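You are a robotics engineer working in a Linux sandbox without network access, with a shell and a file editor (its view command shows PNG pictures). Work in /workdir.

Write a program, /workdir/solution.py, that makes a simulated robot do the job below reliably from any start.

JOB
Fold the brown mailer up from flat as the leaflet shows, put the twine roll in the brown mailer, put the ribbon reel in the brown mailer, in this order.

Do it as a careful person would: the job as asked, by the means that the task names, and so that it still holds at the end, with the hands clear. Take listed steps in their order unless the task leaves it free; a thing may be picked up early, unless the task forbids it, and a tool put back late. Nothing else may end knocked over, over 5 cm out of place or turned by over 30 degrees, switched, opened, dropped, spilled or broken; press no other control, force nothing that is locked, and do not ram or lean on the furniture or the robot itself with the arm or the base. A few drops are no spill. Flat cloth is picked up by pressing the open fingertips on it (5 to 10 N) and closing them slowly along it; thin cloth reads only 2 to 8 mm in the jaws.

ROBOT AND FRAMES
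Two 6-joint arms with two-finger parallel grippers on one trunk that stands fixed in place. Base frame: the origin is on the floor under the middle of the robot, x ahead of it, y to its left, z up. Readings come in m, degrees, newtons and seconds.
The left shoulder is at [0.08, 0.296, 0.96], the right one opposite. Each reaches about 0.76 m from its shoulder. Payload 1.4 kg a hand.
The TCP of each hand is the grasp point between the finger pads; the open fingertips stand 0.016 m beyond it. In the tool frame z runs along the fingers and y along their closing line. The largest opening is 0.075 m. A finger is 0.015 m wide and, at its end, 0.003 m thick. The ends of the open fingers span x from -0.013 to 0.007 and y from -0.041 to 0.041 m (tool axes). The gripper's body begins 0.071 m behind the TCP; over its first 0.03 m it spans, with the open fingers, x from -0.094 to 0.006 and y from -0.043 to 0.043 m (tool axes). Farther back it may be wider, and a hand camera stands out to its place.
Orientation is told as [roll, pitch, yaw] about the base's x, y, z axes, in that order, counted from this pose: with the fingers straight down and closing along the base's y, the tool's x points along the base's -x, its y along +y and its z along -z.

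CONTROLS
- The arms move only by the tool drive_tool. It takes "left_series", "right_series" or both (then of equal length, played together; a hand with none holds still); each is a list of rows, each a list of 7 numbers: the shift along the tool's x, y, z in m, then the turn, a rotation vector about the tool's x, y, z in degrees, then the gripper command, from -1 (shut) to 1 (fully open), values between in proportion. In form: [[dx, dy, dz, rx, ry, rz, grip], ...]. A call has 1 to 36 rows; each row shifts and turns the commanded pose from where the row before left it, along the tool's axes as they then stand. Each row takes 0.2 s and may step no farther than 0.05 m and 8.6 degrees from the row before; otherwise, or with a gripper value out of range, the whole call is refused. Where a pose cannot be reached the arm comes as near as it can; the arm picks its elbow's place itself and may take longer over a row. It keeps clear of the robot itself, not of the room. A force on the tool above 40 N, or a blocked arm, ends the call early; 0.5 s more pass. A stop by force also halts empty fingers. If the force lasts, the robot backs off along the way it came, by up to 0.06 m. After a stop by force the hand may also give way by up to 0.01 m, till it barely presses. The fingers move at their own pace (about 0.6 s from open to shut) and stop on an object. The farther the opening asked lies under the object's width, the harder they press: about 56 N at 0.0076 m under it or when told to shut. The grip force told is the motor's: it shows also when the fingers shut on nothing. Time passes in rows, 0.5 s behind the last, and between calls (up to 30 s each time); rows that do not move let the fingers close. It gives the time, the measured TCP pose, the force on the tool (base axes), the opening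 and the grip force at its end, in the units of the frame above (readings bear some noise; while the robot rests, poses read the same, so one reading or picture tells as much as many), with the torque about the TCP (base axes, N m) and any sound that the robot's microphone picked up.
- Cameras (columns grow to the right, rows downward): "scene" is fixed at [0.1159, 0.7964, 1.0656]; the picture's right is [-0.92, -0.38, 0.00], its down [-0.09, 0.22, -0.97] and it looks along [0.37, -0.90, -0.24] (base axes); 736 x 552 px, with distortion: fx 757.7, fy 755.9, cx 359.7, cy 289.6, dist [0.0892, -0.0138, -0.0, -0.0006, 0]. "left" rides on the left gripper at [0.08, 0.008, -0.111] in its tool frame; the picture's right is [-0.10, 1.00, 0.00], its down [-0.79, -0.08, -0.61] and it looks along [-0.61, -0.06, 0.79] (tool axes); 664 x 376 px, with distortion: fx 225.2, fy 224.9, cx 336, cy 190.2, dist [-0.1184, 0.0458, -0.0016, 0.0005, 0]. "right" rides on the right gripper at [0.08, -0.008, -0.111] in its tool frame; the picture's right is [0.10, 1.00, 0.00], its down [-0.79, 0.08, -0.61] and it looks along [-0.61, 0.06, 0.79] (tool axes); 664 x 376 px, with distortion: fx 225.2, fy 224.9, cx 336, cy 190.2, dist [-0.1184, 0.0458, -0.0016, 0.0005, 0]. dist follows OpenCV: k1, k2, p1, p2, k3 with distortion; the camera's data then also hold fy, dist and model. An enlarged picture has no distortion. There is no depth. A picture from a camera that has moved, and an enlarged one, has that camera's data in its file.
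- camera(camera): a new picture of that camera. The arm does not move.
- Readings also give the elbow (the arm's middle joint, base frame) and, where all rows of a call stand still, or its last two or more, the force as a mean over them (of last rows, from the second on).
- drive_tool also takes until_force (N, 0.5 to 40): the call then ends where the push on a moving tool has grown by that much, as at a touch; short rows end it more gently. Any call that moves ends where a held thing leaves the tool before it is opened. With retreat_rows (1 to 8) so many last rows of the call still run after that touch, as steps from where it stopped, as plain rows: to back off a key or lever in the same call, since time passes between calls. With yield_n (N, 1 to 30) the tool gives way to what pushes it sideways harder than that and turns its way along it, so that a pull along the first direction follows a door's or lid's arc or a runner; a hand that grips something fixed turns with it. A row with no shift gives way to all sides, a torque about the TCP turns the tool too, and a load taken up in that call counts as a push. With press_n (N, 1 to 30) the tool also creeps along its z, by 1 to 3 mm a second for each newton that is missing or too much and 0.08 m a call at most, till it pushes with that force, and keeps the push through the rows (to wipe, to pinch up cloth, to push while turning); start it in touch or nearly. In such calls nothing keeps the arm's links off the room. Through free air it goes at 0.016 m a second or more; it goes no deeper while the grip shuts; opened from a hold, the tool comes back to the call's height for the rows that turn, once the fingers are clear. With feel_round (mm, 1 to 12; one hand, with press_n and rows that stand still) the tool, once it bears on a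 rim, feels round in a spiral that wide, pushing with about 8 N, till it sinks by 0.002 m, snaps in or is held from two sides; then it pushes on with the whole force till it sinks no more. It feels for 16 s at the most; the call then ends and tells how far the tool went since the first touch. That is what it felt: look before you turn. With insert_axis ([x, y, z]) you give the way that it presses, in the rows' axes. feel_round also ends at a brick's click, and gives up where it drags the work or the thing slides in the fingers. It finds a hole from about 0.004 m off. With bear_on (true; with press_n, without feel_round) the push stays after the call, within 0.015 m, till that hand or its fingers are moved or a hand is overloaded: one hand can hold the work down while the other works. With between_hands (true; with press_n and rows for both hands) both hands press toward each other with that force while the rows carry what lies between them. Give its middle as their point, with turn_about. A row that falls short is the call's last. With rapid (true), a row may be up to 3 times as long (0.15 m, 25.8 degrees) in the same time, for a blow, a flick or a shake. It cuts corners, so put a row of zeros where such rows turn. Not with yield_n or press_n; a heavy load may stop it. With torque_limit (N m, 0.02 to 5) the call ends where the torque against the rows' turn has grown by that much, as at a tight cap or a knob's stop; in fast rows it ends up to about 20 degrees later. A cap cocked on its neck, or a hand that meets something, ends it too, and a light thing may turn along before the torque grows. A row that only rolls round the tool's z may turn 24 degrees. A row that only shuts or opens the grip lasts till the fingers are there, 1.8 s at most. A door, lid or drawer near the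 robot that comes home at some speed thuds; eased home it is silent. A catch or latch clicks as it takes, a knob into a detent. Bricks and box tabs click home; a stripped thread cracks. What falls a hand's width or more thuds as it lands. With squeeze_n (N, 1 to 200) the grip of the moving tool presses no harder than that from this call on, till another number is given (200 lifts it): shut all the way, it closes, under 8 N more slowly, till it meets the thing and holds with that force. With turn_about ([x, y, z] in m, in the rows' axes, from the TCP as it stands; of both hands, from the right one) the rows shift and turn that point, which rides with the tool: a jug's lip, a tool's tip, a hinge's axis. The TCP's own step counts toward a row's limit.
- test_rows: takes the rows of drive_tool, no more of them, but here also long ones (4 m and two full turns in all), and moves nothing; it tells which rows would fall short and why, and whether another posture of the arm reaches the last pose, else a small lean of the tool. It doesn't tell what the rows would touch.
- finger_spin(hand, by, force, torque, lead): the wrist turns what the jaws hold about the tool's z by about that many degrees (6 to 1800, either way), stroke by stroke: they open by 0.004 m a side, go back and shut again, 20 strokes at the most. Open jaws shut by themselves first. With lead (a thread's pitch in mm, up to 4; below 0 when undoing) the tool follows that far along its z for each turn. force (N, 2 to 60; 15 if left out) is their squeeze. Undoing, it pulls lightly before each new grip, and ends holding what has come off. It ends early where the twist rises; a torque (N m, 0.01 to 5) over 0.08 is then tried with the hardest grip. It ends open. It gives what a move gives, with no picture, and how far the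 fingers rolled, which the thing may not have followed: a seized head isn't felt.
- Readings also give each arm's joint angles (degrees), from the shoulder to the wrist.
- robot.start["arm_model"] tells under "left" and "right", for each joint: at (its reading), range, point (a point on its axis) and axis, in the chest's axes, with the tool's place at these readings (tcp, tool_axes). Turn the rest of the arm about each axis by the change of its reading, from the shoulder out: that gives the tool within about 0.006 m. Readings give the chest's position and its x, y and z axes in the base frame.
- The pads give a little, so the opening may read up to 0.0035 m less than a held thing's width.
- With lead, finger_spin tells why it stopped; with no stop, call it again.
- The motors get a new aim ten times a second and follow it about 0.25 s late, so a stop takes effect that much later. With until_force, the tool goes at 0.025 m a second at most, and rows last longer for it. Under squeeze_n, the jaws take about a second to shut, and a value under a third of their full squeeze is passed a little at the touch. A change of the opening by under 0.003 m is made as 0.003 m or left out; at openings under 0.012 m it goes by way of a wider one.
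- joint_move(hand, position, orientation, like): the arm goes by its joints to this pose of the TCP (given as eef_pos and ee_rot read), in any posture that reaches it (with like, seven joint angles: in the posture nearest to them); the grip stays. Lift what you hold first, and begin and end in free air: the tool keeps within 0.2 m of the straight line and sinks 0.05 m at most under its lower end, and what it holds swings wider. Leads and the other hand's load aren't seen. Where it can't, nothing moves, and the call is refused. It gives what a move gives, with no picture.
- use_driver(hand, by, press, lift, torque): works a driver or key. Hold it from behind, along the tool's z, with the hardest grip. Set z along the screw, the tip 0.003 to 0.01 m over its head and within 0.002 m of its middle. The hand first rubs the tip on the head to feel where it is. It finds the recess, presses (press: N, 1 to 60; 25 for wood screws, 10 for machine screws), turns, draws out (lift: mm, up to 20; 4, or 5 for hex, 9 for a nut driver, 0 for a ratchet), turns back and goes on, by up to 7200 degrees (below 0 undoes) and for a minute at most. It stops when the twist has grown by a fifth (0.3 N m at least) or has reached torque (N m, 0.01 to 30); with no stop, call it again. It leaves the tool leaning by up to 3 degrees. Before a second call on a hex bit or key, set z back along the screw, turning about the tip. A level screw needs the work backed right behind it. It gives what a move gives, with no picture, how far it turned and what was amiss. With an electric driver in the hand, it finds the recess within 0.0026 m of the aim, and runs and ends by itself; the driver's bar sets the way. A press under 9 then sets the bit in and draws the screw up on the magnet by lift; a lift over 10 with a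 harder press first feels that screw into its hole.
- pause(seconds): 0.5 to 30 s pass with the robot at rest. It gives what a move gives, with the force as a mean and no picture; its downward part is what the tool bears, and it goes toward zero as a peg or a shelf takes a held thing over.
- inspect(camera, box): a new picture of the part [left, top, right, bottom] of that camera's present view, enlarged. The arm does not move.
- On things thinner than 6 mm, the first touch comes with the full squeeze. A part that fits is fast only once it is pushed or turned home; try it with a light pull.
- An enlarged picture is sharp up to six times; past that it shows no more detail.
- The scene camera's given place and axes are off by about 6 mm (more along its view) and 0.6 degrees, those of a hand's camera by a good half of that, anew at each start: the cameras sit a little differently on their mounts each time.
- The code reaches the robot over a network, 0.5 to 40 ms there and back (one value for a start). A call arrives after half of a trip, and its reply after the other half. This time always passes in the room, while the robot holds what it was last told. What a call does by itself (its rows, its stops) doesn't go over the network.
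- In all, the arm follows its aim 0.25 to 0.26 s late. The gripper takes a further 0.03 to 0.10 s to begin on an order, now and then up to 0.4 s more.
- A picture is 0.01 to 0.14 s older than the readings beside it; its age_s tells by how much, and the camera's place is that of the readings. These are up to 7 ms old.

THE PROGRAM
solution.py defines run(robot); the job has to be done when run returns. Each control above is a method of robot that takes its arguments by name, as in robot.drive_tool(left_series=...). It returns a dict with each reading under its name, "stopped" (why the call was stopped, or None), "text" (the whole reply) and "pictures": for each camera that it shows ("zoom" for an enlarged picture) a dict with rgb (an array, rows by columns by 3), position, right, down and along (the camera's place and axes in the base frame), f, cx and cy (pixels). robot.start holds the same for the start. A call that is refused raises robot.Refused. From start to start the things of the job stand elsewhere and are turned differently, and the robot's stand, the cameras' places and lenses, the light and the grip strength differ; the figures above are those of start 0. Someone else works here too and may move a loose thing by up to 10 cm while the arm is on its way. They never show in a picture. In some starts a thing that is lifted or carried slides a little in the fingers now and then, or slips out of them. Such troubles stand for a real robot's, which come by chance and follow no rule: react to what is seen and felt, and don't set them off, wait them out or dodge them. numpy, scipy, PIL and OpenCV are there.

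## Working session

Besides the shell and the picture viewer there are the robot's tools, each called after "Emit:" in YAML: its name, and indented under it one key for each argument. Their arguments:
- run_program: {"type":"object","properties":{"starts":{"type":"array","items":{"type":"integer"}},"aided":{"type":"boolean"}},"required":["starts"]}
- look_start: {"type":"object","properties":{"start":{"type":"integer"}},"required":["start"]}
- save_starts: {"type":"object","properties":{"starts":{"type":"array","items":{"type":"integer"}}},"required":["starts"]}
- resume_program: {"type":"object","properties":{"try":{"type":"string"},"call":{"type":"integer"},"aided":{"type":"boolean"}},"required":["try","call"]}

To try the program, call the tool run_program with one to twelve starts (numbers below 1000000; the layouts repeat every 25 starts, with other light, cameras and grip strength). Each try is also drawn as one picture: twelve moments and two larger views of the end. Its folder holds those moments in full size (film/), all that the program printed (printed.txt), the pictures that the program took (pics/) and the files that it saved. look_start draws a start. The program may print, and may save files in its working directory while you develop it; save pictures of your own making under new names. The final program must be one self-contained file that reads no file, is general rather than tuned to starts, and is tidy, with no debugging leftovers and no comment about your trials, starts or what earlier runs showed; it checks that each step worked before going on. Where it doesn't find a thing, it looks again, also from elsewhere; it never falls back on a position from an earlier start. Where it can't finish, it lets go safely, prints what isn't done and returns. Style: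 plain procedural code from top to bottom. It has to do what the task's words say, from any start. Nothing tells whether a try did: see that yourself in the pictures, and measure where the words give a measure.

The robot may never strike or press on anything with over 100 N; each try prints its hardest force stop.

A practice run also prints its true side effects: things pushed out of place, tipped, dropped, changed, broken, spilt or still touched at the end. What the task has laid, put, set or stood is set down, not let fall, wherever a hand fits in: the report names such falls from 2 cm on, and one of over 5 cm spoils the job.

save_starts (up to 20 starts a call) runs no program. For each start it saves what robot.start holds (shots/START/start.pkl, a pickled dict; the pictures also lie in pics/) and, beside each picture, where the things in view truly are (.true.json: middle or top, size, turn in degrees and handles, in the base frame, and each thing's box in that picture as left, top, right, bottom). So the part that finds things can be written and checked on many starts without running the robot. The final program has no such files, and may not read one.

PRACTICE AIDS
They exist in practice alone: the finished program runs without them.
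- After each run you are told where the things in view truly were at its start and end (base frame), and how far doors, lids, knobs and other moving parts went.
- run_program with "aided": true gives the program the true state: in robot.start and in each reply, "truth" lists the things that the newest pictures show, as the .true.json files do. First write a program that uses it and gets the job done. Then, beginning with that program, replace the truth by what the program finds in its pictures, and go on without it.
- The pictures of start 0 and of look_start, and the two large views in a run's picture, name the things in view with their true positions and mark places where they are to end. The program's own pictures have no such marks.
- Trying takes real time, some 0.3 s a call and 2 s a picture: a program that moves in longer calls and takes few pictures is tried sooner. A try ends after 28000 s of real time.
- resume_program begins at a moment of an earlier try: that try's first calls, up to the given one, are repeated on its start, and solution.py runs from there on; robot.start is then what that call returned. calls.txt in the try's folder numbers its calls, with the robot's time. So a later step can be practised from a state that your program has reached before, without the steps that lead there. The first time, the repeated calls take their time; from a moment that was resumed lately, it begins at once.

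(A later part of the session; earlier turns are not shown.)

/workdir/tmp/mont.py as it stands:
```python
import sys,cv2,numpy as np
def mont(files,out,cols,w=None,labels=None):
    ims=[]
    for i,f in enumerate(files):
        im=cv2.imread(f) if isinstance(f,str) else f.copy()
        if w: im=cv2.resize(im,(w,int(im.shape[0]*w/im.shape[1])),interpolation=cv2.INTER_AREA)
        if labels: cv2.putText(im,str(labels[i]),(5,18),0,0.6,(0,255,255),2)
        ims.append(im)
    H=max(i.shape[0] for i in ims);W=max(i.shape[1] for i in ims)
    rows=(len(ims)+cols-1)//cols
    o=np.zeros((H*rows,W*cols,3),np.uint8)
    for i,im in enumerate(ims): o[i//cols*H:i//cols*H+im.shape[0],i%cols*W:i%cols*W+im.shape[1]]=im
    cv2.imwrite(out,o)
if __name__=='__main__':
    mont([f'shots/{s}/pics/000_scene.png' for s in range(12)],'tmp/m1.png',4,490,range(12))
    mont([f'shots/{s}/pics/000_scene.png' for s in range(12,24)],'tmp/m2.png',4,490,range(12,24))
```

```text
truly, parts that move: brown mailer right front ear turns from 90 (shut) to 0 (open) degrees: -0 at the start, -28 to 157.2 on the way, 89.4 at the end; brown mailer front wall turns from 90 (shut) to 0 (open) degrees: 0 at the start, 0 to 146.8 on the way, 89.3 at the end; brown mailer right outer wall turns from 90 (shut) to 0 (open) degrees: -0 at the start, -0.3 to 90.4 on the way, 89.5 at the end; brown mailer right wall top turns from 90 (shut) to 0 (open) degrees: -0 at the start, -0.1 to 99.1 on the way, 93.7 at the end; brown mailer right inner wall turns from 90 (shut) to 0 (open) degrees: -0 at the start, -0.1 to 109.9 on the way, 85.5 at the end; brown mailer left front ear turns from 90 (shut) to 0 (open) degrees: -0 at the start, -28 to 154.2 on the way, 89.4 at the end; brown mailer right back ear turns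 from 90 (shut) to 0 (open) degrees: 0 at the start, 0 to 137.9 on the way, 89.4 at the end; brown mailer left outer wall turns from 90 (shut) to 0 (open) degrees: -0 at the start, -0.2 to 90.5 on the way, 89.5 at the end
The mailer is folded, with the twine roll and the ribbon reel in it.

start 506: the program ran to its end; ended at 1191 s after 768 calls; force stops 0; side effects: none; picture: runs/087_start506/film.png
truly, at the start (base frame, m): brown mailer middle [0.438, -0.144, 0.741], turned -55.0 degrees; twine roll middle [0.459, 0.229, 0.759], turned 170.0 degrees; brown mailer inside top [0.442, -0.142, 0.743], turned -55.0 degrees; ribbon reel middle [0.491, -0.386, 0.75], turned 157.0 degrees; wooden tray middle [0.515, 0.445, 0.754], turned -90.0 degrees; brown mailer right front ear middle [0.438, -0.276, 0.741], turned to -0.0 degrees (shut 90.0, open 0.0); brown mailer front wall middle [0.375, -0.189, 0.741], turned to 0.0 degrees (shut 90.0, open 0.0); brown mailer right inner wall middle [0.539, -0.286, 0.741], turned to -0.0 degrees (shut 90.0, open 0.0); brown mailer right wall top middle [0.522, -0.262, 0.741], turned to -0.0 degrees (shut 90.0, open 0.0); brown mailer right outer wall middle [0.505, -0.238, 0.741], turned to -0.0 degrees (shut 90.0, open 0.0)
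truly, at the end (base frame, m): brown mailer middle [0.47, -0.016, 0.741], turned -91.0 degrees; twine roll middle [0.48, 0.02, 0.762], turned 169.0 degrees; brown mailer inside top [0.474, -0.016, 0.743], turned -91.0 degrees; ribbon reel middle [0.463, -0.045, 0.753], turned 155.0 degrees; wooden tray middle [0.515, 0.445, 0.754], turned -90.0 degrees; brown mailer right lid wing middle [0.522, -0.113, 0.845], turned to -0.4 degrees (shut 90.0, open 0.0); brown mailer right wall top middle [0.469, -0.101, 0.794], turned to 93.3 degrees (shut 90.0, open 0.0); brown mailer right outer wall middle [0.469, -0.105, 0.768], turned to 89.5 degrees (shut 90.0, open 0.0); brown mailer left lid wing middle [0.524, 0.079, 0.845], turned to 0.2 degrees (shut 90.0, open 0.0); brown mailer right inner wall middle [0.469, -0.097, 0.768], turned to 85.9 degrees (shut 90.0, open 0.0); brown mailer left wall top middle [0.471, 0.069, 0.794], turned to 94.7 degrees (shut 90.0, open 0.0); brown mailer left outer wall middle [0.471, 0.072, 0.768], turned to 89.5 degrees (shut 90.0, open 0.0); brown mailer left inner wall middle [0.471, 0.065, 0.768], turned to 84.5 degrees (shut 90.0, open 0.0); brown mailer tuck flap middle [0.517, -0.017, 0.916], turned to 17.6 degrees (shut 90.0, open 0.0); brown mailer left back ear middle [0.501, 0.069, 0.767], turned to 89.4 degrees (shut 90.0, open 0.0); brown mailer front wall middle [0.419, -0.016, 0.768], turned to 89.4 degrees (shut 90.0, open 0.0)
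truly, parts that move: brown mailer right front ear turns from 90 (shut) to 0 (open) degrees: -0 at the start, -19.1 to 154.8 on the way, 89.4 at the end; brown mailer front wall turns from 90 (shut) to 0 (open) degrees: 0 at the start, 0 to 143.1 on the way, 89.4 at the end; brown mailer right inner wall turns from 90 (shut) to 0 (open) degrees: -0 at the start, -0 to 109.6 on the way, 85.9 at the end; brown mailer right wall top turns from 90 (shut) to 0 (open) degrees: -0 at the start, -0.1 to 95.5 on the way, 93.3 at the end; brown mailer right outer wall turns from 90 (shut) to 0 (open) degrees: -0 at the start, -0.2 to 90.3 on the way, 89.5 at the end; brown mailer left inner wall turns from 90 (shut) to 0 (open) degrees: -0 at the start, -0.3 to 110.4 on the way, 84.5 at the end; brown mailer left lid wing turns from 90 (shut) to 0 (open) degrees: 0 at the start, 0 to 0.4 on the way, 0.2 at the end; brown mailer left wall top turns from 90 (shut) to 0 (open) degrees: -0 at the start, -0 to 99.4 on the way, 94.7 at the end
The mailer is folded, with the twine roll and the ribbon reel in it.

start 508: the program ran to its end; ended at 282 s after 248 calls; force stops 0; side effects: none; picture: runs/087_start508/film.png
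truly, at the start (base frame, m): brown mailer middle [0.399, -0.01, 0.741], turned 32.0 degrees; twine roll middle [0.41, 0.329, 0.759], turned 111.0 degrees; brown mailer inside top [0.396, -0.006, 0.743], turned 32.0 degrees; ribbon reel middle [0.377, -0.287, 0.75], turned -99.0 degrees; brown mailer right lid wing middle [0.399, 0.173, 0.741], turned to 0.0 degrees (shut 90.0, open 0.0); brown mailer lid middle [0.317, 0.122, 0.741], turned to -0.0 degrees (shut 90.0, open 0.0); brown mailer tuck flap middle [0.279, 0.184, 0.741], turned to -0.0 degrees (shut 90.0, open 0.0); brown mailer right back ear middle [0.45, 0.112, 0.741], turned to 0.0 degrees (shut 90.0, open 0.0); brown mailer back wall middle [0.357, 0.057, 0.741], turned to -0.0 degrees (shut 90.0, open 0.0); brown mailer left lid wing middle [0.235, 0.072, 0.741], turned to 0.0 degrees (shut 90.0, open 0.0); brown mailer right outer wall middle [0.496, 0.051, 0.741], turned to -0.0 degrees (shut 90.0, open 0.0); brown mailer right wall top middle [0.522, 0.066, 0.741], turned to -0.0 degrees (shut 90.0, open 0.0); brown mailer left back ear middle [0.267, -0.001, 0.741], turned to 0.0 degrees (shut 90.0, open 0.0); brown mailer right inner wall middle [0.546, 0.082, 0.741], turned to -0.0 degrees (shut 90.0, open 0.0); brown mailer left outer wall middle [0.301, -0.07, 0.741], turned to -0.0 degrees (shut 90.0, open 0.0); brown mailer right front ear middle [0.53, -0.019, 0.741], turned to -0.0 degrees (shut 90.0, open 0.0)
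truly, at the end (base frame, m): brown mailer middle [0.399, -0.01, 0.741], turned 32.0 degrees; twine roll middle [0.41, 0.329, 0.759], turned 111.0 degrees; brown mailer inside top [0.396, -0.006, 0.743], turned 32.0 degrees; ribbon reel middle [0.377, -0.287, 0.75], turned -99.0 degrees; brown mailer tuck flap middle [0.279, 0.184, 0.741], turned to -0.0 degrees (shut 90.0, open 0.0); brown mailer right lid wing middle [0.399, 0.173, 0.741], turned to 0.0 degrees (shut 90.0, open 0.0); brown mailer left front ear middle [0.348, -0.131, 0.741], turned to -0.0 degrees (shut 90.0, open 0.0); brown mailer lid middle [0.317, 0.122, 0.741], turned to -0.0 degrees (shut 90.0, open 0.0); brown mailer left inner wall middle [0.251, -0.101, 0.741], turned to -0.0 degrees (shut 90.0, open 0.0); wooden tray middle [0.465, 0.545, 0.754], turned -90.0 degrees; brown mailer right back ear middle [0.45, 0.112, 0.741], turned to 0.0 degrees (shut 90.0, open 0.0); brown mailer left wall top middle [0.275, -0.086, 0.741], turned to -0.0 degrees (shut 90.0, open 0.0); brown mailer left outer wall middle [0.301, -0.07, 0.741], turned to -0.0 degrees (shut 90.0, open 0.0); brown mailer back wall middle [0.357, 0.057, 0.741], turned to -0.0 degrees (shut 90.0, open 0.0); brown mailer front wall middle [0.439, -0.076, 0.741], turned to 0.0 degrees (shut 90.0, open 0.0); brown mailer left lid wing middle [0.235, 0.072, 0.741], turned to 0.0 degrees (shut 90.0, open 0.0)
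truly, parts that move: brown mailer right lid wing turns from 90 (shut) to 0 (open) degrees: 0 at the start, 0 to 0 on the way, 0 at the end; brown mailer lid turns from 90 (shut) to 0 (open) degrees: -0 at the start, -0 to -0 on the way, -0 at the end; brown mailer tuck flap turns from 90 (shut) to 0 (open) degrees: -0 at the start, -0 to -0 on the way, -0 at the end; brown mailer right back ear turns from 90 (shut) to 0 (open) degrees: 0 at the start, 0 to 0 on the way, 0 at the end; brown mailer back wall turns from 90 (shut) to 0 (open) degrees: -0 at the start, -0 to -0 on the way, -0 at the end; brown mailer left lid wing turns from 90 (shut) to 0 (open) degrees: 0 at the start, 0 to 0 on the way, 0 at the end; brown mailer right outer wall turns from 90 (shut) to 0 (open) degrees: -0 at the start, -0 to -0 on the way, -0 at the end; brown mailer right wall top turns from 90 (shut) to 0 (open) degrees: -0 at the start, -0 to -0 on the way, -0 at the end
Stopped, because the flat mailer is not seen well enough. Not done: fold the mailer, put the twine roll in the mailer, put the ribbon reel in the mailer.

start 510: the program ran to its end; ended at 1180 s after 765 calls; force stops 0; side effects: none; picture: runs/087_start510/film.png
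truly, at the start (base frame, m): brown mailer middle [0.405, 0.015, 0.741], turned -76.0 degrees; twine roll middle [0.451, 0.285, 0.759], turned -15.0 degrees; brown mailer inside top [0.409, 0.016, 0.743], turned -76.0 degrees; ribbon reel middle [0.593, -0.149, 0.75], turned -171.0 degrees; wooden tray middle [0.465, 0.545, 0.754], turned -90.0 degrees; brown mailer left inner wall middle [0.364, 0.184, 0.741], turned to -0.0 degrees (shut 90.0, open 0.0); brown mailer right inner wall middle [0.446, -0.154, 0.741], turned to -0.0 degrees (shut 90.0, open 0.0); brown mailer right front ear middle [0.356, -0.107, 0.741], turned to -0.0 degrees (shut 90.0, open 0.0); brown mailer left wall top middle [0.371, 0.156, 0.741], turned to -0.0 degrees (shut 90.0, open 0.0); brown mailer right wall top middle [0.439, -0.126, 0.741], turned to -0.0 degrees (shut 90.0, open 0.0)
truly, at the end (base frame, m): brown mailer middle [0.459, 0.02, 0.741], turned -88.0 degrees; twine roll middle [0.465, 0.061, 0.762], turned -15.0 degrees; brown mailer inside top [0.463, 0.02, 0.743], turned -88.0 degrees; ribbon reel middle [0.453, -0.004, 0.753], turned -169.0 degrees; brown mailer left lid wing middle [0.507, 0.118, 0.845], turned to 0.2 degrees (shut 90.0, open 0.0); brown mailer left wall top middle [0.456, 0.105, 0.794], turned to 94.9 degrees (shut 90.0, open 0.0); brown mailer left outer wall middle [0.456, 0.108, 0.768], turned to 89.5 degrees (shut 90.0, open 0.0); brown mailer left inner wall middle [0.456, 0.101, 0.768], turned to 84.3 degrees (shut 90.0, open 0.0); brown mailer right lid wing middle [0.514, -0.075, 0.845], turned to 0.0 degrees (shut 90.0, open 0.0); wooden tray middle [0.465, 0.545, 0.754], turned -90.0 degrees; brown mailer right wall top middle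 [0.462, -0.065, 0.794], turned to 92.9 degrees (shut 90.0, open 0.0); brown mailer right outer wall middle [0.462, -0.069, 0.768], turned to 89.5 degrees (shut 90.0, open 0.0); brown mailer tuck flap middle [0.503, 0.021, 0.916], turned to 16.2 degrees (shut 90.0, open 0.0); brown mailer right inner wall middle [0.462, -0.062, 0.768], turned to 86.3 degrees (shut 90.0, open 0.0); brown mailer lid middle [0.51, 0.021, 0.844], turned to 0.4 degrees (shut 90.0, open 0.0); brown mailer front wall middle [0.408, 0.018, 0.768], turned to 89.3 degrees (shut 90.0, open 0.0)
truly, parts that move: brown mailer left inner wall turns from 90 (shut) to 0 (open) degrees: -0 at the start, -0.5 to 111.7 on the way, 84.3 at the end; brown mailer right inner wall turns from 90 (shut) to 0 (open) degrees: -0 at the start, -0.1 to 109.6 on the way, 86.3 at the end; brown mailer right front ear turns from 90 (shut) to 0 (open) degrees: -0 at the start, -24.3 to 150.9 on the way, 89.4 at the end; brown mailer left wall top turns from 90 (shut) to 0 (open) degrees: -0 at the start, -0.5 to 99.1 on the way, 94.9 at the end; brown mailer right wall top turns from 90 (shut) to 0 (open) degrees: -0 at the start, -0.1 to 97.5 on the way, 92.9 at the end; brown mailer left outer wall turns from 90 (shut) to 0 (open) degrees: -0 at the start, -0.3 to 90.5 on the way, 89.5 at the end; brown mailer left back ear turns from 90 (shut) to 0 (open) degrees: 0 at the start, 0 to 147.4 on the way, 89.4 at the end; brown mailer left front ear turns from 90 (shut) to 0 (open) degrees: -0 at the start, -24.3 to 153.8 on the way, 89.4 at the end
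The mailer is folded, with the twine roll and the ribbon reel in it.

start 512: the program ran to its end; ended at 1086 s after 702 calls; force stops 0; side effects: none; picture: runs/087_start512/film.png
truly, at the start (base frame, m): brown mailer middle [0.514, 0.12, 0.741], turned 52.0 degrees; twine roll middle [0.568, 0.309, 0.759], turned -20.0 degrees; brown mailer inside top [0.511, 0.123, 0.743], turned 52.0 degrees; ribbon reel middle [0.563, -0.144, 0.75], turned 29.0 degrees; wooden tray middle [0.515, 0.595, 0.754], turned -90.0 degrees; brown mailer tuck flap middle [0.334, 0.259, 0.741], turned to -0.0 degrees (shut 90.0, open 0.0); brown mailer right lid wing middle [0.45, 0.291, 0.741], turned to 0.0 degrees (shut 90.0, open 0.0); brown mailer lid middle [0.392, 0.214, 0.741], turned to -0.0 degrees (shut 90.0, open 0.0); brown mailer right back ear middle [0.519, 0.252, 0.741], turned to 0.0 degrees (shut 90.0, open 0.0)
truly, at the end (base frame, m): brown mailer middle [0.462, 0.0, 0.742], turned -99.0 degrees; twine roll middle [0.474, 0.034, 0.762], turned -25.0 degrees; brown mailer inside top [0.466, 0.0, 0.743], turned -99.0 degrees; ribbon reel middle [0.452, -0.026, 0.753], turned 22.0 degrees; brown mailer right lid wing middle [0.5, -0.103, 0.845], turned to -0.3 degrees (shut 90.0, open 0.0); brown mailer right wall top middle [0.45, -0.084, 0.794], turned to 93.7 degrees (shut 90.0, open 0.0); brown mailer left wall top middle [0.475, 0.084, 0.794], turned to 95.0 degrees (shut 90.0, open 0.0); brown mailer left lid wing middle [0.528, 0.087, 0.845], turned to 0.4 degrees (shut 90.0, open 0.0); brown mailer right outer wall middle [0.449, -0.087, 0.768], turned to 89.5 degrees (shut 90.0, open 0.0); brown mailer left outer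 wall middle [0.475, 0.088, 0.768], turned to 89.5 degrees (shut 90.0, open 0.0); brown mailer right inner wall middle [0.45, -0.08, 0.768], turned to 85.5 degrees (shut 90.0, open 0.0); brown mailer left inner wall middle [0.474, 0.081, 0.768], turned to 84.2 degrees (shut 90.0, open 0.0); brown mailer tuck flap middle [0.509, -0.007, 0.916], turned to 16.1 degrees (shut 90.0, open 0.0); brown mailer front wall middle [0.411, 0.008, 0.768], turned to 90.1 degrees (shut 90.0, open 0.0); wooden tray middle [0.515, 0.595, 0.754], turned -90.0 degrees; brown mailer lid middle [0.514, -0.008, 0.844], turned to -0.1 degrees (shut 90.0, open 0.0)
truly, parts that move: brown mailer tuck flap turns from 90 (shut) to 0 (open) degrees: -0 at the start, -0 to 22.9 on the way, 16.1 at the end; brown mailer right lid wing turns from 90 (shut) to 0 (open) degrees: 0 at the start, -0.5 to 0.4 on the way, -0.3 at the end; brown mailer lid turns from 90 (shut) to 0 (open) degrees: -0 at the start, -7.8 to 12.3 on the way, -0.1 at the end; brown mailer right back ear turns from 90 (shut) to 0 (open) degrees: 0 at the start, 0 to 141.2 on the way, 89.4 at the end; brown mailer left lid wing turns from 90 (shut) to 0 (open) degrees: 0 at the start, 0 to 0.7 on the way, 0.4 at the end; brown mailer back wall turns from 90 (shut) to 0 (open) degrees: -0 at the start, -0.1 to 126.5 on the way, 89.5 at the end; brown mailer left back ear turns from 90 (shut) to 0 (open) degrees: 0 at the start, 0 to 146.9 on the way, 89.4 at the end; brown mailer right outer wall turns from 90 (shut) to 0 (open) degrees: -0 at the start, -0.3 to 90.4 on the way, 89.5 at the end
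The mailer is folded, with the twine roll and the ribbon reel in it.

start 514: the program ran to its end; ended at 1157 s after 743 calls; force stops 0; side effects: none; picture: runs/087_start514/film.png
truly, at the start (base frame, m): brown mailer middle [0.449, 0.096, 0.741], turned -106.0 degrees; twine roll middle [0.406, 0.307, 0.759], turned 156.0 degrees; brown mailer inside top [0.453, 0.095, 0.743], turned -106.0 degrees; ribbon reel middle [0.534, -0.111, 0.75], turned -5.0 degrees; brown mailer left front ear middle [0.405, 0.221, 0.741], turned to -0.0 degrees (shut 90.0, open 0.0); brown mailer left inner wall middle [0.497, 0.263, 0.741], turned to -0.0 degrees (shut 90.0, open 0.0); brown mailer left wall top middle [0.489, 0.235, 0.741], turned to -0.0 degrees (shut 90.0, open 0.0); brown mailer left outer wall middle [0.481, 0.207, 0.741], turned to -0.0 degrees (shut 90.0, open 0.0); brown mailer front wall middle [0.374, 0.118, 0.741], turned to 0.0 degrees (shut 90.0, open 0.0); brown mailer left back ear middle [0.552, 0.178, 0.741], turned to 0.0 degrees (shut 90.0, open 0.0); brown mailer right front ear middle [0.346, 0.015, 0.741], turned to -0.0 degrees (shut 90.0, open 0.0); brown mailer back wall middle [0.524, 0.075, 0.741], turned to -0.0 degrees (shut 90.0, open 0.0); brown mailer left lid wing middle [0.625, 0.146, 0.741], turned to 0.0 degrees (shut 90.0, open 0.0); brown mailer right outer wall middle [0.417, -0.014, 0.741], turned to -0.0 degrees (shut 90.0, open 0.0); wooden tray middle [0.515, 0.595, 0.754], turned -90.0 degrees; brown mailer right wall top middle [0.409, -0.043, 0.741], turned to -0.0 degrees (shut 90.0, open 0.0)
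truly, at the end (base frame, m): brown mailer middle [0.468, 0.02, 0.742], turned -96.0 degrees; twine roll middle [0.475, 0.058, 0.762], turned 148.0 degrees; brown mailer inside top [0.472, 0.02, 0.743], turned -96.0 degrees; ribbon reel middle [0.465, -0.005, 0.753], turned -10.0 degrees; brown mailer left wall top middle [0.477, 0.105, 0.794], turned to 95.0 degrees (shut 90.0, open 0.0); brown mailer left lid wing middle [0.531, 0.11, 0.845], turned to 0.2 degrees (shut 90.0, open 0.0); brown mailer right lid wing middle [0.511, -0.081, 0.845], turned to 0.2 degrees (shut 90.0, open 0.0); brown mailer left outer wall middle [0.477, 0.108, 0.768], turned to 89.5 degrees (shut 90.0, open 0.0); brown mailer left inner wall middle [0.476, 0.101, 0.768], turned to 84.2 degrees (shut 90.0, open 0.0); brown mailer right wall top middle [0.46, -0.065, 0.794], turned to 92.8 degrees (shut 90.0, open 0.0); brown mailer right outer wall middle [0.459, -0.068, 0.768], turned to 89.5 degrees (shut 90.0, open 0.0); brown mailer right inner wall middle [0.46, -0.061, 0.768], turned to 86.5 degrees (shut 90.0, open 0.0); brown mailer right back ear middle [0.489, -0.068, 0.767], turned to 89.4 degrees (shut 90.0, open 0.0); brown mailer tuck flap middle [0.517, 0.015, 0.917], turned to 13.4 degrees (shut 90.0, open 0.0); brown mailer front wall middle [0.417, 0.025, 0.768], turned to 89.3 degrees (shut 90.0, open 0.0); brown mailer lid middle [0.521, 0.015, 0.844], turned to -0.1 degrees (shut 90.0, open 0.0)
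truly, parts that move: brown mailer left front ear turns from 90 (shut) to 0 (open) degrees: -0 at the start, -32.5 to 151.4 on the way, 89.4 at the end; brown mailer left inner wall turns from 90 (shut) to 0 (open) degrees: -0 at the start, -0.3 to 111.2 on the way, 84.2 at the end; brown mailer left wall top turns from 90 (shut) to 0 (open) degrees: -0 at the start, -0.1 to 99 on the way, 95 at the end; brown mailer left outer wall turns from 90 (shut) to 0 (open) degrees: -0 at the start, -0.2 to 90.5 on the way, 89.5 at the end; brown mailer front wall turns from 90 (shut) to 0 (open) degrees: 0 at the start, 0 to 147.8 on the way, 89.3 at the end; brown mailer left back ear turns from 90 (shut) to 0 (open) degrees: 0 at the start, 0 to 148.3 on the way, 89.4 at the end; brown mailer right front ear turns from 90 (shut) to 0 (open) degrees: -0 at the start, -32.5 to 151.6 on the way, 89.4 at the end; brown mailer back wall turns from 90 (shut) to 0 (open) degrees: -0 at the start, -0.1 to 127.5 on the way, 89.3 at the end
The mailer is folded, with the twine roll and the ribbon reel in it.

start 516: the program ran to its end; ended at 1073 s after 704 calls; force stops 0; side effects: none; picture: runs/087_start516/film.png
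truly, at the start (base frame, m): brown mailer middle [0.416, 0.137, 0.741], turned 29.0 degrees; twine roll middle [0.385, 0.407, 0.759], turned 68.0 degrees; brown mailer inside top [0.414, 0.14, 0.743], turned 29.0 degrees; ribbon reel middle [0.467, -0.243, 0.75], turned -133.0 degrees; brown mailer lid middle [0.34, 0.271, 0.741], turned to -0.0 degrees (shut 90.0, open 0.0); brown mailer left lid wing middle [0.256, 0.225, 0.741], turned to 0.0 degrees (shut 90.0, open 0.0); brown mailer back wall middle [0.377, 0.205, 0.741], turned to -0.0 degrees (shut 90.0, open 0.0); brown mailer tuck flap middle [0.305, 0.335, 0.741], turned to -0.0 degrees (shut 90.0, open 0.0); brown mailer left back ear middle [0.285, 0.151, 0.741], turned to 0.0 degrees (shut 90.0, open 0.0); brown mailer right lid wing middle [0.424, 0.319, 0.741], turned to 0.0 degrees (shut 90.0, open 0.0); brown mailer right back ear middle [0.472, 0.256, 0.741], turned to 0.0 degrees (shut 90.0, open 0.0); brown mailer left outer wall middle [0.315, 0.08, 0.741], turned to -0.0 degrees (shut 90.0, open 0.0); brown mailer left wall top middle [0.289, 0.066, 0.741], turned to -0.0 degrees (shut 90.0, open 0.0); brown mailer left inner wall middle [0.264, 0.052, 0.741], turned to -0.0 degrees (shut 90.0, open 0.0); brown mailer right outer wall middle [0.516, 0.193, 0.741], turned to -0.0 degrees (shut 90.0, open 0.0); brown mailer front wall middle [0.454, 0.069, 0.741], turned to 0.0 degrees (shut 90.0, open 0.0)
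truly, at the end (base frame, m): brown mailer middle [0.461, 0.018, 0.742], turned -94.0 degrees; twine roll middle [0.469, 0.052, 0.762], turned 64.0 degrees; brown mailer inside top [0.465, 0.017, 0.743], turned -94.0 degrees; ribbon reel middle [0.454, -0.009, 0.753], turned -138.0 degrees; brown mailer left lid wing middle [0.519, 0.11, 0.845], turned to 0.3 degrees (shut 90.0, open 0.0); brown mailer left wall top middle [0.466, 0.103, 0.794], turned to 95.0 degrees (shut 90.0, open 0.0); brown mailer left outer wall middle [0.466, 0.106, 0.768], turned to 89.5 degrees (shut 90.0, open 0.0); brown mailer right lid wing middle [0.507, -0.082, 0.845], turned to -0.4 degrees (shut 90.0, open 0.0); brown mailer left inner wall middle [0.466, 0.099, 0.768], turned to 84.2 degrees (shut 90.0, open 0.0); brown mailer right wall top middle [0.455, -0.067, 0.794], turned to 93.7 degrees (shut 90.0, open 0.0); brown mailer right outer wall middle [0.455, -0.071, 0.768], turned to 89.5 degrees (shut 90.0, open 0.0); brown mailer right inner wall middle [0.455, -0.064, 0.768], turned to 85.5 degrees (shut 90.0, open 0.0); brown mailer tuck flap middle [0.508, 0.015, 0.916], turned to 16.3 degrees (shut 90.0, open 0.0); brown mailer right back ear middle [0.484, -0.069, 0.767], turned to 89.4 degrees (shut 90.0, open 0.0); wooden tray middle [0.465, 0.595, 0.754], turned -90.0 degrees; brown mailer front wall middle [0.409, 0.021, 0.768], turned to 89.3 degrees (shut 90.0, open 0.0)
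truly, parts that move: brown mailer lid turns from 90 (shut) to 0 (open) degrees: -0 at the start, -10.8 to 11.6 on the way, -0.1 at the end; brown mailer left lid wing turns from 90 (shut) to 0 (open) degrees: 0 at the start, 0 to 0.6 on the way, 0.3 at the end; brown mailer back wall turns from 90 (shut) to 0 (open) degrees: -0 at the start, -0.4 to 127.5 on the way, 89.3 at the end; brown mailer tuck flap turns from 90 (shut) to 0 (open) degrees: -0 at the start, -0 to 23.6 on the way, 16.3 at the end; brown mailer left back ear turns from 90 (shut) to 0 (open) degrees: 0 at the start, 0 to 149.6 on the way, 89.4 at the end; brown mailer right lid wing turns from 90 (shut) to 0 (open) degrees: 0 at the start, -0.6 to 0.3 on the way, -0.4 at the end; brown mailer right back ear turns from 90 (shut) to 0 (open) degrees: 0 at the start, 0 to 145.6 on the way, 89.4 at the end; brown mailer left outer wall turns from 90 (shut) to 0 (open) degrees: -0 at the start, -0.4 to 90.5 on the way, 89.5 at the end
The mailer is folded, with the twine roll and the ribbon reel in it.

start 518: the program ran to its end; ended at 1137 s after 737 calls; force stops 0; side effects: none; picture: runs/087_start518/film.png
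truly, at the start (base frame, m): brown mailer middle [0.485, 0.187, 0.741], turned 157.0 degrees; twine roll middle [0.508, 0.414, 0.759], turned 128.0 degrees; brown mailer inside top [0.483, 0.183, 0.743], turned 157.0 degrees; ribbon reel middle [0.504, -0.103, 0.75], turned -80.0 degrees; wooden tray middle [0.465, 0.645, 0.754], turned -90.0 degrees; brown mailer right front ear middle [0.415, 0.299, 0.741], turned to -0.0 degrees (shut 90.0, open 0.0); brown mailer right inner wall middle [0.324, 0.254, 0.741], turned to -0.0 degrees (shut 90.0, open 0.0); brown mailer right wall top middle [0.351, 0.243, 0.741], turned to -0.0 degrees (shut 90.0, open 0.0)
truly, at the end (base frame, m): brown mailer middle [0.441, 0.022, 0.741], turned -91.0 degrees; twine roll middle [0.448, 0.056, 0.762], turned 127.0 degrees; brown mailer inside top [0.445, 0.022, 0.743], turned -91.0 degrees; ribbon reel middle [0.432, -0.003, 0.753], turned -79.0 degrees; brown mailer left lid wing middle [0.495, 0.117, 0.845], turned to 0.5 degrees (shut 90.0, open 0.0); brown mailer left wall top middle [0.442, 0.107, 0.794], turned to 94.9 degrees (shut 90.0, open 0.0); brown mailer left outer wall middle [0.442, 0.11, 0.768], turned to 89.5 degrees (shut 90.0, open 0.0); brown mailer left inner wall middle [0.442, 0.103, 0.768], turned to 84.4 degrees (shut 90.0, open 0.0); brown mailer right lid wing middle [0.493, -0.075, 0.845], turned to -1.2 degrees (shut 90.0, open 0.0); brown mailer right wall top middle [0.439, -0.063, 0.794], turned to 93.5 degrees (shut 90.0, open 0.0); brown mailer right outer wall middle [0.439, -0.067, 0.768], turned to 89.5 degrees (shut 90.0, open 0.0); brown mailer tuck flap middle [0.489, 0.021, 0.916], turned to 16.7 degrees (shut 90.0, open 0.0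); brown mailer right inner wall middle [0.439, -0.06, 0.768], turned to 85.8 degrees (shut 90.0, open 0.0); brown mailer lid middle [0.494, 0.021, 0.844], turned to -1.0 degrees (shut 90.0, open 0.0); brown mailer front wall middle [0.389, 0.023, 0.768], turned to 89.6 degrees (shut 90.0, open 0.0); brown mailer back wall middle [0.492, 0.021, 0.768], turned to 89.5 degrees (shut 90.0, open 0.0)
truly, parts that move: brown mailer right front ear turns from 90 (shut) to 0 (open) degrees: -0 at the start, -26 to 155 on the way, 89.4 at the end; brown mailer right inner wall turns from 90 (shut) to 0 (open) degrees: -0 at the start, -0.1 to 110.1 on the way, 85.8 at the end; brown mailer right wall top turns from 90 (shut) to 0 (open) degrees: -0 at the start, -0.4 to 98.2 on the way, 93.5 at the end; brown mailer right outer wall turns from 90 (shut) to 0 (open) degrees: -0 at the start, -0.2 to 90.4 on the way, 89.5 at the end; brown mailer right back ear turns from 90 (shut) to 0 (open) degrees: 0 at the start, 0 to 145 on the way, 89.4 at the end; brown mailer front wall turns from 90 (shut) to 0 (open) degrees: 0 at the start, 0 to 145.6 on the way, 89.6 at the end; brown mailer back wall turns from 90 (shut) to 0 (open) degrees: -0 at the start, -0.2 to 128.3 on the way, 89.5 at the end; brown mailer right lid wing turns from 90 (shut) to 0 (open) degrees: 0 at the start, -2.5 to 0.7 on the way, -1.2 at the end
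The mailer is folded, with the twine roll and the ribbon reel in it.

start 520: the program ran to its end; ended at 1264 s after 828 calls; force stops 1, the hardest at 40 N; side effects: none; picture: runs/087_start520/film.png
truly, at the start (base frame, m): brown mailer middle [0.365, -0.041, 0.741], turned -126.0 degrees; twine roll middle [0.376, 0.21, 0.759], turned -147.0 degrees; brown mailer inside top [0.368, -0.043, 0.743], turned -126.0 degrees; ribbon reel middle [0.37, -0.292, 0.75], turned -20.0 degrees; brown mailer left front ear middle [0.365, 0.091, 0.741], turned to -0.0 degrees (shut 90.0, open 0.0); brown mailer front wall middle [0.302, 0.004, 0.741], turned to 0.0 degrees (shut 90.0, open 0.0); brown mailer left outer wall middle [0.432, 0.053, 0.741], turned to -0.0 degrees (shut 90.0, open 0.0); brown mailer left wall top middle [0.449, 0.077, 0.741], turned to -0.0 degrees (shut 90.0, open 0.0); brown mailer left inner wall middle [0.466, 0.1, 0.741], turned to -0.0 degrees (shut 90.0, open 0.0); brown mailer right wall top middle [0.281, -0.159, 0.741], turned to 0.0 degrees (shut 90.0, open 0.0); brown mailer right inner wall middle [0.264, -0.182, 0.741], turned to 0.0 degrees (shut 90.0, open 0.0); brown mailer right outer wall middle [0.298, -0.135, 0.741], turned to -0.0 degrees (shut 90.0, open 0.0); brown mailer right back ear middle [0.365, -0.173, 0.741], turned to 0.0 degrees (shut 90.0, open 0.0); brown mailer right front ear middle [0.24, -0.084, 0.741], turned to -0.0 degrees (shut 90.0, open 0.0); brown mailer left back ear middle [0.49, 0.002, 0.741], turned to 0.0 degrees (shut 90.0, open 0.0); brown mailer back wall middle [0.429, -0.086, 0.741], turned to -0.0 degrees (shut 90.0, open 0.0)
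truly, at the end (base frame, m): brown mailer middle [0.463, -0.013, 0.742], turned -91.0 degrees; twine roll middle [0.469, 0.023, 0.762], turned -149.0 degrees; brown mailer inside top [0.467, -0.013, 0.743], turned -91.0 degrees; ribbon reel middle [0.455, -0.038, 0.753], turned -19.0 degrees; wooden tray middle [0.415, 0.495, 0.754], turned -90.0 degrees; brown mailer right lid wing middle [0.516, -0.11, 0.845], turned to 0.2 degrees (shut 90.0, open 0.0); brown mailer right wall top middle [0.461, -0.098, 0.794], turned to 93.2 degrees (shut 90.0, open 0.0); brown mailer right outer wall middle [0.461, -0.102, 0.768], turned to 89.5 degrees (shut 90.0, open 0.0); brown mailer left lid wing middle [0.52, 0.082, 0.845], turned to 0.2 degrees (shut 90.0, open 0.0); brown mailer right inner wall middle [0.461, -0.095, 0.768], turned to 86.1 degrees (shut 90.0, open 0.0); brown mailer left wall top middle [0.464, 0.072, 0.794], turned to 95.0 degrees (shut 90.0, open 0.0); brown mailer left outer wall middle [0.464, 0.075, 0.768], turned to 89.5 degrees (shut 90.0, open 0.0); brown mailer left inner wall middle [0.464, 0.068, 0.768], turned to 84.2 degrees (shut 90.0, open 0.0); brown mailer tuck flap middle [0.518, -0.014, 0.917], turned to 12.8 degrees (shut 90.0, open 0.0); brown mailer front wall middle [0.411, -0.012, 0.768], turned to 89.5 degrees (shut 90.0, open 0.0); brown mailer lid middle [0.518, -0.014, 0.844], turned to -3.8 degrees (shut 90.0, open 0.0)
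truly, parts that move: brown mailer left front ear turns from 90 (shut) to 0 (open) degrees: -0 at the start, -22.8 to 157.3 on the way, 89.4 at the end; brown mailer front wall turns from 90 (shut) to 0 (open) degrees: 0 at the start, 0 to 144.4 on the way, 89.5 at the end; brown mailer left outer wall turns from 90 (shut) to 0 (open) degrees: -0 at the start, -0.3 to 90.5 on the way, 89.5 at the end; brown mailer left wall top turns from 90 (shut) to 0 (open) degrees: -0 at the start, -0.1 to 98.9 on the way, 95 at the end; brown mailer left inner wall turns from 90 (shut) to 0 (open) degrees: -0 at the start, -0 to 110.8 on the way, 84.2 at the end; brown mailer right wall top turns from 90 (shut) to 0 (open) degrees: 0 at the start, 0 to 98 on the way, 93.2 at the end; brown mailer right inner wall turns from 90 (shut) to 0 (open) degrees: 0 at the start, -0.3 to 109.8 on the way, 86.1 at the end; brown mailer right outer wall turns from 90 (shut) to 0 (open) degrees: -0 at the start, -0.2 to 90.4 on the way, 89.5 at the end
The mailer is folded, with the twine roll and the ribbon reel in it.

start 522: the program ran to its end; ended at 1161 s after 760 calls; force stops 0; side effects: none; picture: runs/087_start522/film.png
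truly, at the start (base frame, m): brown mailer middle [0.383, -0.053, 0.741], turned -93.0 degrees; twine roll middle [0.455, 0.226, 0.759], turned -44.0 degrees; brown mailer inside top [0.387, -0.053, 0.743], turned -93.0 degrees; ribbon reel middle [0.495, -0.304, 0.75], turned -11.0 degrees; brown mailer left front ear middle [0.312, 0.058, 0.741], turned to -0.0 degrees (shut 90.0, open 0.0); brown mailer left outer wall middle [0.389, 0.062, 0.741], turned to -0.0 degrees (shut 90.0, open 0.0); brown mailer front wall middle [0.305, -0.049, 0.741], turned to 0.0 degrees (shut 90.0, open 0.0); brown mailer left wall top middle [0.391, 0.092, 0.741], turned to -0.0 degrees (shut 90.0, open 0.0); brown mailer left inner wall middle [0.392, 0.121, 0.741], turned to -0.0 degrees (shut 90.0, open 0.0); brown mailer left back ear middle [0.465, 0.05, 0.741], turned to 0.0 degrees (shut 90.0, open 0.0); brown mailer right front ear middle [0.3, -0.156, 0.741], turned to -0.0 degrees (shut 90.0, open 0.0); brown mailer back wall middle [0.461, -0.057, 0.741], turned to -0.0 degrees (shut 90.0, open 0.0); brown mailer right outer wall middle [0.376, -0.168, 0.741], turned to -0.0 degrees (shut 90.0, open 0.0); brown mailer right inner wall middle [0.373, -0.227, 0.741], turned to -0.0 degrees (shut 90.0, open 0.0); brown mailer left lid wing middle [0.543, 0.034, 0.741], turned to 0.0 degrees (shut 90.0, open 0.0); brown mailer right wall top middle [0.375, -0.198, 0.741], turned to -0.0 degrees (shut 90.0, open 0.0)
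truly, at the end (base frame, m): brown mailer middle [0.459, -0.012, 0.742], turned -88.0 degrees; twine roll middle [0.467, 0.025, 0.762], turned -43.0 degrees; brown mailer inside top [0.463, -0.011, 0.743], turned -88.0 degrees; ribbon reel middle [0.454, -0.039, 0.753], turned -10.0 degrees; wooden tray middle [0.465, 0.495, 0.754], turned -90.0 degrees; brown mailer right lid wing middle [0.519, -0.106, 0.845], turned to -1.2 degrees (shut 90.0, open 0.0); brown mailer right wall top middle [0.462, -0.097, 0.794], turned to 93.6 degrees (shut 90.0, open 0.0); brown mailer left lid wing middle [0.511, 0.086, 0.845], turned to 0.3 degrees (shut 90.0, open 0.0); brown mailer right outer wall middle [0.462, -0.1, 0.768], turned to 89.5 degrees (shut 90.0, open 0.0); brown mailer left wall top middle [0.455, 0.074, 0.794], turned to 95.0 degrees (shut 90.0, open 0.0); brown mailer right inner wall middle [0.462, -0.093, 0.768], turned to 85.6 degrees (shut 90.0, open 0.0); brown mailer left outer wall middle [0.455, 0.077, 0.768], turned to 89.5 degrees (shut 90.0, open 0.0); brown mailer left inner wall middle [0.456, 0.07, 0.768], turned to 84.2 degrees (shut 90.0, open 0.0); brown mailer tuck flap middle [0.515, -0.01, 0.917], turned to 13.4 degrees (shut 90.0, open 0.0); brown mailer front wall middle [0.407, -0.013, 0.768], turned to 89.5 degrees (shut 90.0, open 0.0); brown mailer lid middle [0.515, -0.01, 0.844], turned to -4.1 degrees (shut 90.0, open 0.0)
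truly, parts that move: brown mailer left front ear turns from 90 (shut) to 0 (open) degrees: -0 at the start, -21.6 to 155 on the way, 89.4 at the end; brown mailer left outer wall turns from 90 (shut) to 0 (open) degrees: -0 at the start, -0.3 to 90.4 on the way, 89.5 at the end; brown mailer front wall turns from 90 (shut) to 0 (open) degrees: 0 at the start, 0 to 143.9 on the way, 89.5 at the end; brown mailer left wall top turns from 90 (shut) to 0 (open) degrees: -0 at the start, -0 to 98.7 on the way, 95 at the end; brown mailer left inner wall turns from 90 (shut) to 0 (open) degrees: -0 at the start, -0.2 to 110.9 on the way, 84.2 at the end; brown mailer left back ear turns from 90 (shut) to 0 (open) degrees: 0 at the start, 0 to 136.8 on the way, 89.4 at the end; brown mailer right front ear turns from 90 (shut) to 0 (open) degrees: -0 at the start, -21.6 to 154.2 on the way, 89.4 at the end; brown mailer back wall turns from 90 (shut) to 0 (open) degrees: -0 at the start, -0.1 to 129.4 on the way, 89.4 at the end
The mailer is folded, with the twine roll and the ribbon reel in it.
```

```bash
cd /workdir; md5sum solution.py; ls runs/086_start511; head -5 runs/086_start511/calls.txt | cut -c1-300; tail -45 runs/085_start424/calls.txt | cut -c1-220 | head -30; grep -n -B3 -A3 "left the tool" runs/085_start419/log.txt runs/085_start424/log.txt | cut -c1-190
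```

```text
255e022627944548176523e654debdff  solution.py
calls.txt
film
film.png
pics
printed.txt
solution.py
1 1.3 s joint_move
2 2.5 s joint_move
3 2.5 s camera
4 2.8 s camera
5 5.8 s drive_tool
759 1172.1 s drive_tool
760 1173.1 s pause
761 1173.1 s camera
762 1175.0 s drive_tool
763 1175.7 s drive_tool
764 1176.7 s pause
765 1176.8 s camera
766 1178.0 s drive_tool
767 1179.0 s pause
768 1179.1 s camera
769 1180.7 s drive_tool
770 1183.6 s drive_tool
771 1187.4 s drive_tool
772 1189.2 s drive_tool
773 1190.3 s drive_tool
774 1191.1 s drive_tool
775 1192.0 s drive_tool
776 1192.8 s joint_move
777 1193.5 s drive_tool
778 1194.6 s pause
779 1194.6 s camera
780 1195.9 s drive_tool
781 1196.6 s drive_tool
782 1197.6 s pause
783 1197.7 s camera
784 1198.5 s drive_tool
785 1199.5 s pause
786 1199.6 s camera
787 1200.8 s drive_tool
788 1201.8 s pause
runs/085_start419/log.txt-245-  roll 10 45 w4.1 | lo29 lt12 li4 |   l:[8,-43,22] f[1,1,7]
runs/085_start419/log.txt-246-  roll 6 32 w7.8 | lo16 lt40 li7 |   l:[9,-46,12] f[2,0,7]
runs/085_start419/log.txt-247-  roll 5 18 w9.9 | lo4 lt69 |   l:[9,-49,5] f[1,0,5]
runs/085_start419/log.txt:248:CUT stopped in row 4 (left hand): the held thing left the tool; the comman []
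runs/085_start419/log.txt-249-  roll 4 4 w3.4 | lbe91 li16 | M[3,3,-1] y-1 t0  l:[3,-52,8] f[0,-1,1]
runs/085_start419/log.txt-250-  roll 3 -8 w3.4 | lo-0 lt83 | M[3,2,-1] y0 t0  l:[6,-51,4] f[3,-4,8]
runs/085_start419/log.txt-251-  roll 3 -16 w3.4 | lt89 li18 |   l:[6,-50,4] f[4,-4,9]
--
runs/085_start424/log.txt-8-sight ribbon reel 1.0 [ 490.85 -232.15] true[493, -232, 10] tilt0
runs/085_start424/log.txt-9-  low 1.0 [ 489.68 -233.77] true[493, -232, 10] tilt0
runs/085_start424/log.txt-10-gripped ribbon reel w52.5 true[493, -231, 10] tilt0 |  |   r:[-2,0,13] f[1,0,1]
runs/085_start424/log.txt:11:CUT stopped in row 6 (right hand): the held thing left the tool; the comma []
runs/085_start424/log.txt-12-sight ribbon reel 1.0 [ 540.32 -224.61] true[540, -224, 10] tilt0
runs/085_start424/log.txt-13-  hop 20 [ 0.61 -0.22]
runs/085_start424/log.txt-14-sight ribbon reel 1.0 [ 539.56 -225.19] true[540, -224, 10] tilt0
--
runs/085_start424/log.txt-306-sight ribbon reel 1.0 [ 605.28 -215.93] true[606, -213, 10] tilt0
runs/085_start424/log.txt-307-  low 1.0 [ 603.98 -215.89] true[606, -213, 10] tilt0
runs/085_start424/log.txt-308-gripped ribbon reel w52.6 true[606, -213, 10] tilt0 |  | M[-1,2,0] y0 t0  r:[3,1,14] f[-1,0,0]
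runs/085_start424/log.txt:309:CUT stopped in row 9 (right hand): the held thing left the tool; the comma []
runs/085_start424/log.txt-310-over box w23.3 true[454, -177, 10] tilt0 |  |   r:[-13,-193,27] f[1,2,3]
runs/085_start424/log.txt-311-  SEE37 right [446, 18] -92 d[1,-2,-2] y-0.1 263 0.97 F91 tuck14 B91 lid-2 ri95/86 li95/84 ro90 rt85/94 lo92 lt86/95
runs/085_start424/log.txt-312-sight ribbon reel 1.0 [ 451.99 -178.7 ] true[454, -177, 10] tilt0
```

```bash
cd /workdir && ls runs/087_start508/pics | grep -c png; ls runs/087_start508/pics | head -20; sed -n '/^def develop/,/^def set_ajar/p' solution.py | grep -n "^def " | head -70; cat tmp/zm.py
```

```text
83
000_left.json
000_left.png
000_right.json
000_right.png
000_scene.json
000_scene.png
003_scene.json
003_scene.png
004_scene.json
004_scene.png
008_left.json
008_left.png
013_left.json
013_left.png
017_left.json
017_left.png
022_left.json
022_left.png
025_left.json
025_left.png
1:def develop(pic, camera):
10:def wait(seconds):
14:def look(camera):
27:def silhouette(pic, T):
37:def find_edges(pic, T, reach):
75:def fit(pics, X, folds, loose, spread, reaches=(24, 24, 16, 10, 6, 4, 3, 3)):
113:def from_above(pic, layer, height):
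120:def search_flat(pic, yaws):
138:def learn_cast(pic, T):
152:def view_pose(target, R, distance=0.26):
160:def sight_flat(pic, near=None):
171:def find_flat():
184:def solve_errors(views, X):
209:def play(pic, F):
217:def calibrate():
255:def ramp(v, low, high):
259:def prepare(pic):
266:def likeness(pic, name, places, gap):
291:def spot(pic, name, near=None):
304:def overview(h, x, y, lean):
309:def find_thing(name, pics=()):
322:def area(shapes):
330:def cell(places):
335:def footprint(X, folds):
339:def distance_to(cells):
343:def table_colours(pics):
358:def survey(pics):
382:def match(pic, X, folds):
387:def merit(F):
391:def search_near(pic):
399:def observe(h, *guesses):
416:def adopt(*flaps):
422:def ear_contrast(pic, name, folds):
434:def sticks_out(h, wall):
452:def frame(flap, X=None):
460:def tool_pose(F, place, R, tip=TIP):
465:def aim(h, F, place, R, tip=TIP, opening=None, push=None):
472:def tip_place(h, F, tip=TIP):
477:def toe(lean):
482:def margin(h, F, poses):
486:def natural(h, F, places, tilt):
492:def hover(h, flap, place, R, *guesses, height=0.86):
500:def hold(h, F, place, R, press=20):
513:def crack_point(h, flap, grasp, z, tilt, opening, press=0.):
520:def crack(h, flap, grasp, press, squeeze):
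536:def grasps(*places):
544:def choose_crack(h, flap, options):
554:def set_ajar(h, flap, grasp, wanted):
import sys,glob,cv2,numpy as np
sys.path.insert(0,'/workdir/tmp')
from mont import mont
run=sys.argv[1] if len(sys.argv)>1 and sys.argv[1]!='-' else sorted(glob.glob('/workdir/runs/*'),key=lambda s:int(s.split('/')[-1].split('_')[0]))[-1]
if not run.startswith('/'): run=glob.glob(f'/workdir/runs/{run}*')[0]
pat=sys.argv[2] if len(sys.argv)>2 else '*'
cols=int(sys.argv[3]) if len(sys.argv)>3 else 4
w=int(sys.argv[4]) if len(sys.argv)>4 else 490
f=[x for x in sorted(glob.glob(f'{run}/pics/{pat}.png')) if '/000_' not in x] if '/' not in pat else sorted(glob.glob(f'{run}/{pat}.png'))
if len(sys.argv)>5: f=eval('f['+sys.argv[5]+']')
ims=[]
for x in f:
    im=cv2.imread(x).astype(float); g=np.log(0.45)/np.log(max(im.mean(),10)/255); ims.append((255*(im/255)**min(g,1)).astype(np.uint8))
mont(ims,'/workdir/tmp/m1.png',cols,w,[x.split('/')[-1][:-4] for x in f]); print(run,len(f))
```

```bash
cd /workdir && ls src; f=$(grep -l "^def calibrate" src/*.py); echo $f; cat $f
```

```text
a_core.py
b_vis.py
c_cal.py
c_find.py
d_fold.py
d_side.py
e_job.py
x_dbg.py
src/c_cal.py


# ---------------------------------------------------------------- calibration on the flat blank

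VIEWS = ((0, 0, 0), (0, -22, 12), (0, 20, 25), (0, 48, 0), (30, 40, 10), (50, 15, 0), (90, -10, 0), (90, -25, 20),
         (80, 0, 25), (45, -10, 20), (0, -5, 28), (-35, 15, 10))
FREE = (20, 20, 20, 5, 5, 5)


def view_pose(target, R, distance=0.26):
    """A pose with these axes from which a hand's camera sees the target, fingers well above the table."""
    sight = R @ A(-0.35, 0, 0.94)
    p = target - distance * sight - R @ A(0.08, 0, -0.111)
    lowest = min((part @ R.T + p)[:, 2].min() for part in hand_parts(0))
    return p + sight / sight[2] * max(0, TABLE + 0.085 - lowest), R


def sight_flat(pic, near=None):
    """The flat blank's pose as this picture alone tells it."""
    yaws = range(0, 360, 4) if near is None else yaw_of(near) + np.arange(-12, 13, 4)
    for X in search_flat(pic, yaws) + ([] if near is None else [near]):
        F = fit([pic], X, {}, {}, FREE)
        if F['hits'] > 90 and F['share'] > 0.75:
            learn_cast(pic, panels(F['X'], {}))
            return F
    return None


def find_flat():
    """The flat blank's pose to within a few centimetres."""
    for h in (None, 'right', 'left'):
        if h:
            approach(h, (*view_pose(A(0.48, 0, TABLE), stance(0, 0, 15), 0.33), 0))
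        F = sight_flat(look(h or 'scene'))
        if h:
            retire(h)
        if F:
            return flat_pose(*F['X'][1][:2], yaw_of(F['X']))
    return None


def solve_errors(views, X):
    """Joint offsets, camera mounts and the blank's pose that best explain all views of it."""
    weights = [np.linalg.inv(np.linalg.cholesky(F['cov'] + play(pic, F))) for pic, F in views]

    def unpack(x):
        return (dict(left=x[0:6], right=x[6:12]), dict(left=x[12:18], right=x[18:24], scene=x[24:30]),
                flat_pose(X[1][0] + x[30] / 1000, X[1][1] + x[31] / 1000, yaw_of(X) + x[32]))

    def misfit(x):
        offset, mount, (R, t) = unpack(x)
        out = []
        for (pic, F), weight in zip(views, weights):
            Rc, tc = corrected(pic, offset.get(pic['camera']), mount[pic['camera']])
            Rp, tp = camera_pose(pic)
            Q = Rp @ Rc.T
            out.append(weight @ np.r_[tp + Q @ (t - tc) - F['X'][1], np.radians(rotvec(Q @ R @ F['X'][0].T))])
        prior = np.r_[[0.7, 0.7, 1.5, 2.5, 2.5, 2.5] * 2, [3.5, 3.5, 5, 0.4, 0.4, 0.4] * 2, 6, 6, 10, 0.7, 0.7, 0.7,
                      50, 50, 10]
        return np.r_[np.concatenate(out), x / prior]

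    solution = least_squares(misfit, np.zeros(33), loss='soft_l1', f_scale=2.5)
    S['offset'], S['mount'], S['X'] = unpack(solution.x)
    return np.sqrt(np.mean(solution.fun[:-33].reshape(-1, 6) ** 2, 1))


def play(pic, F):
    """How much a camera's place wavers from view to view, as a doubt about what it sees."""
    d = F['X'][1] - pic['position']
    lever = np.eye(6)
    lever[:3, 3:] = np.cross(np.eye(3), d).T
    return lever @ np.diag(np.r_[[0.0008] * 3, np.radians([0.12] * 3)] ** 2) @ lever.T


def calibrate():
    """Learn the errors of arms and cameras from many views of the flat blank. False if it moved meanwhile."""
    X = find_flat()
    if X is None:
        return False
    first = look('scene')
    views = [(first, sight_flat(first, X))]
    target = np.clip(X[1] + X[0] @ A(0, 0.05, 0), [0.42, -0.08, 0], [0.5, 0.08, 1])
    for h in HANDS:
        s = SIDE[h]
        for az, tilt, lean in VIEWS:
            poses = [view_pose(target - k * A(0.02, 0.02 * s, 0), stance(s * az, s * tilt, lean)) for k in range(5)]
            poses = [pose for pose in poses if inverse(h, *pose)[1] > 8]
            if poses and go(h, *swing(h, *poses[0], 0), step=0.045):
                pic = look(h)
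                views.append((pic, sight_flat(pic, X)))
        retire(h)
    last = look('scene')
    views.append((last, sight_flat(last, X)))
    if views[0][1] and views[-1][1]:
        before, after = (project(last, BLANK['base']['points'] @ F['X'][0].T + F['X'][1])
                         for _, F in (views[0], views[-1]))
        if np.linalg.norm(after - before, axis=1).mean() > 2.5:
            return False
    views = [view for view in views if view[1]]
    if len(views) < 10:
        return False
    misfit = solve_errors(views, X)
    print('misfit', np.round(np.sort(misfit)[-4:], 1), len(views))  # DEV
    return all(sum(pic['camera'] == h and m < 3 for (pic, F), m in zip(views, misfit)) >= 5 for h in HANDS)
```

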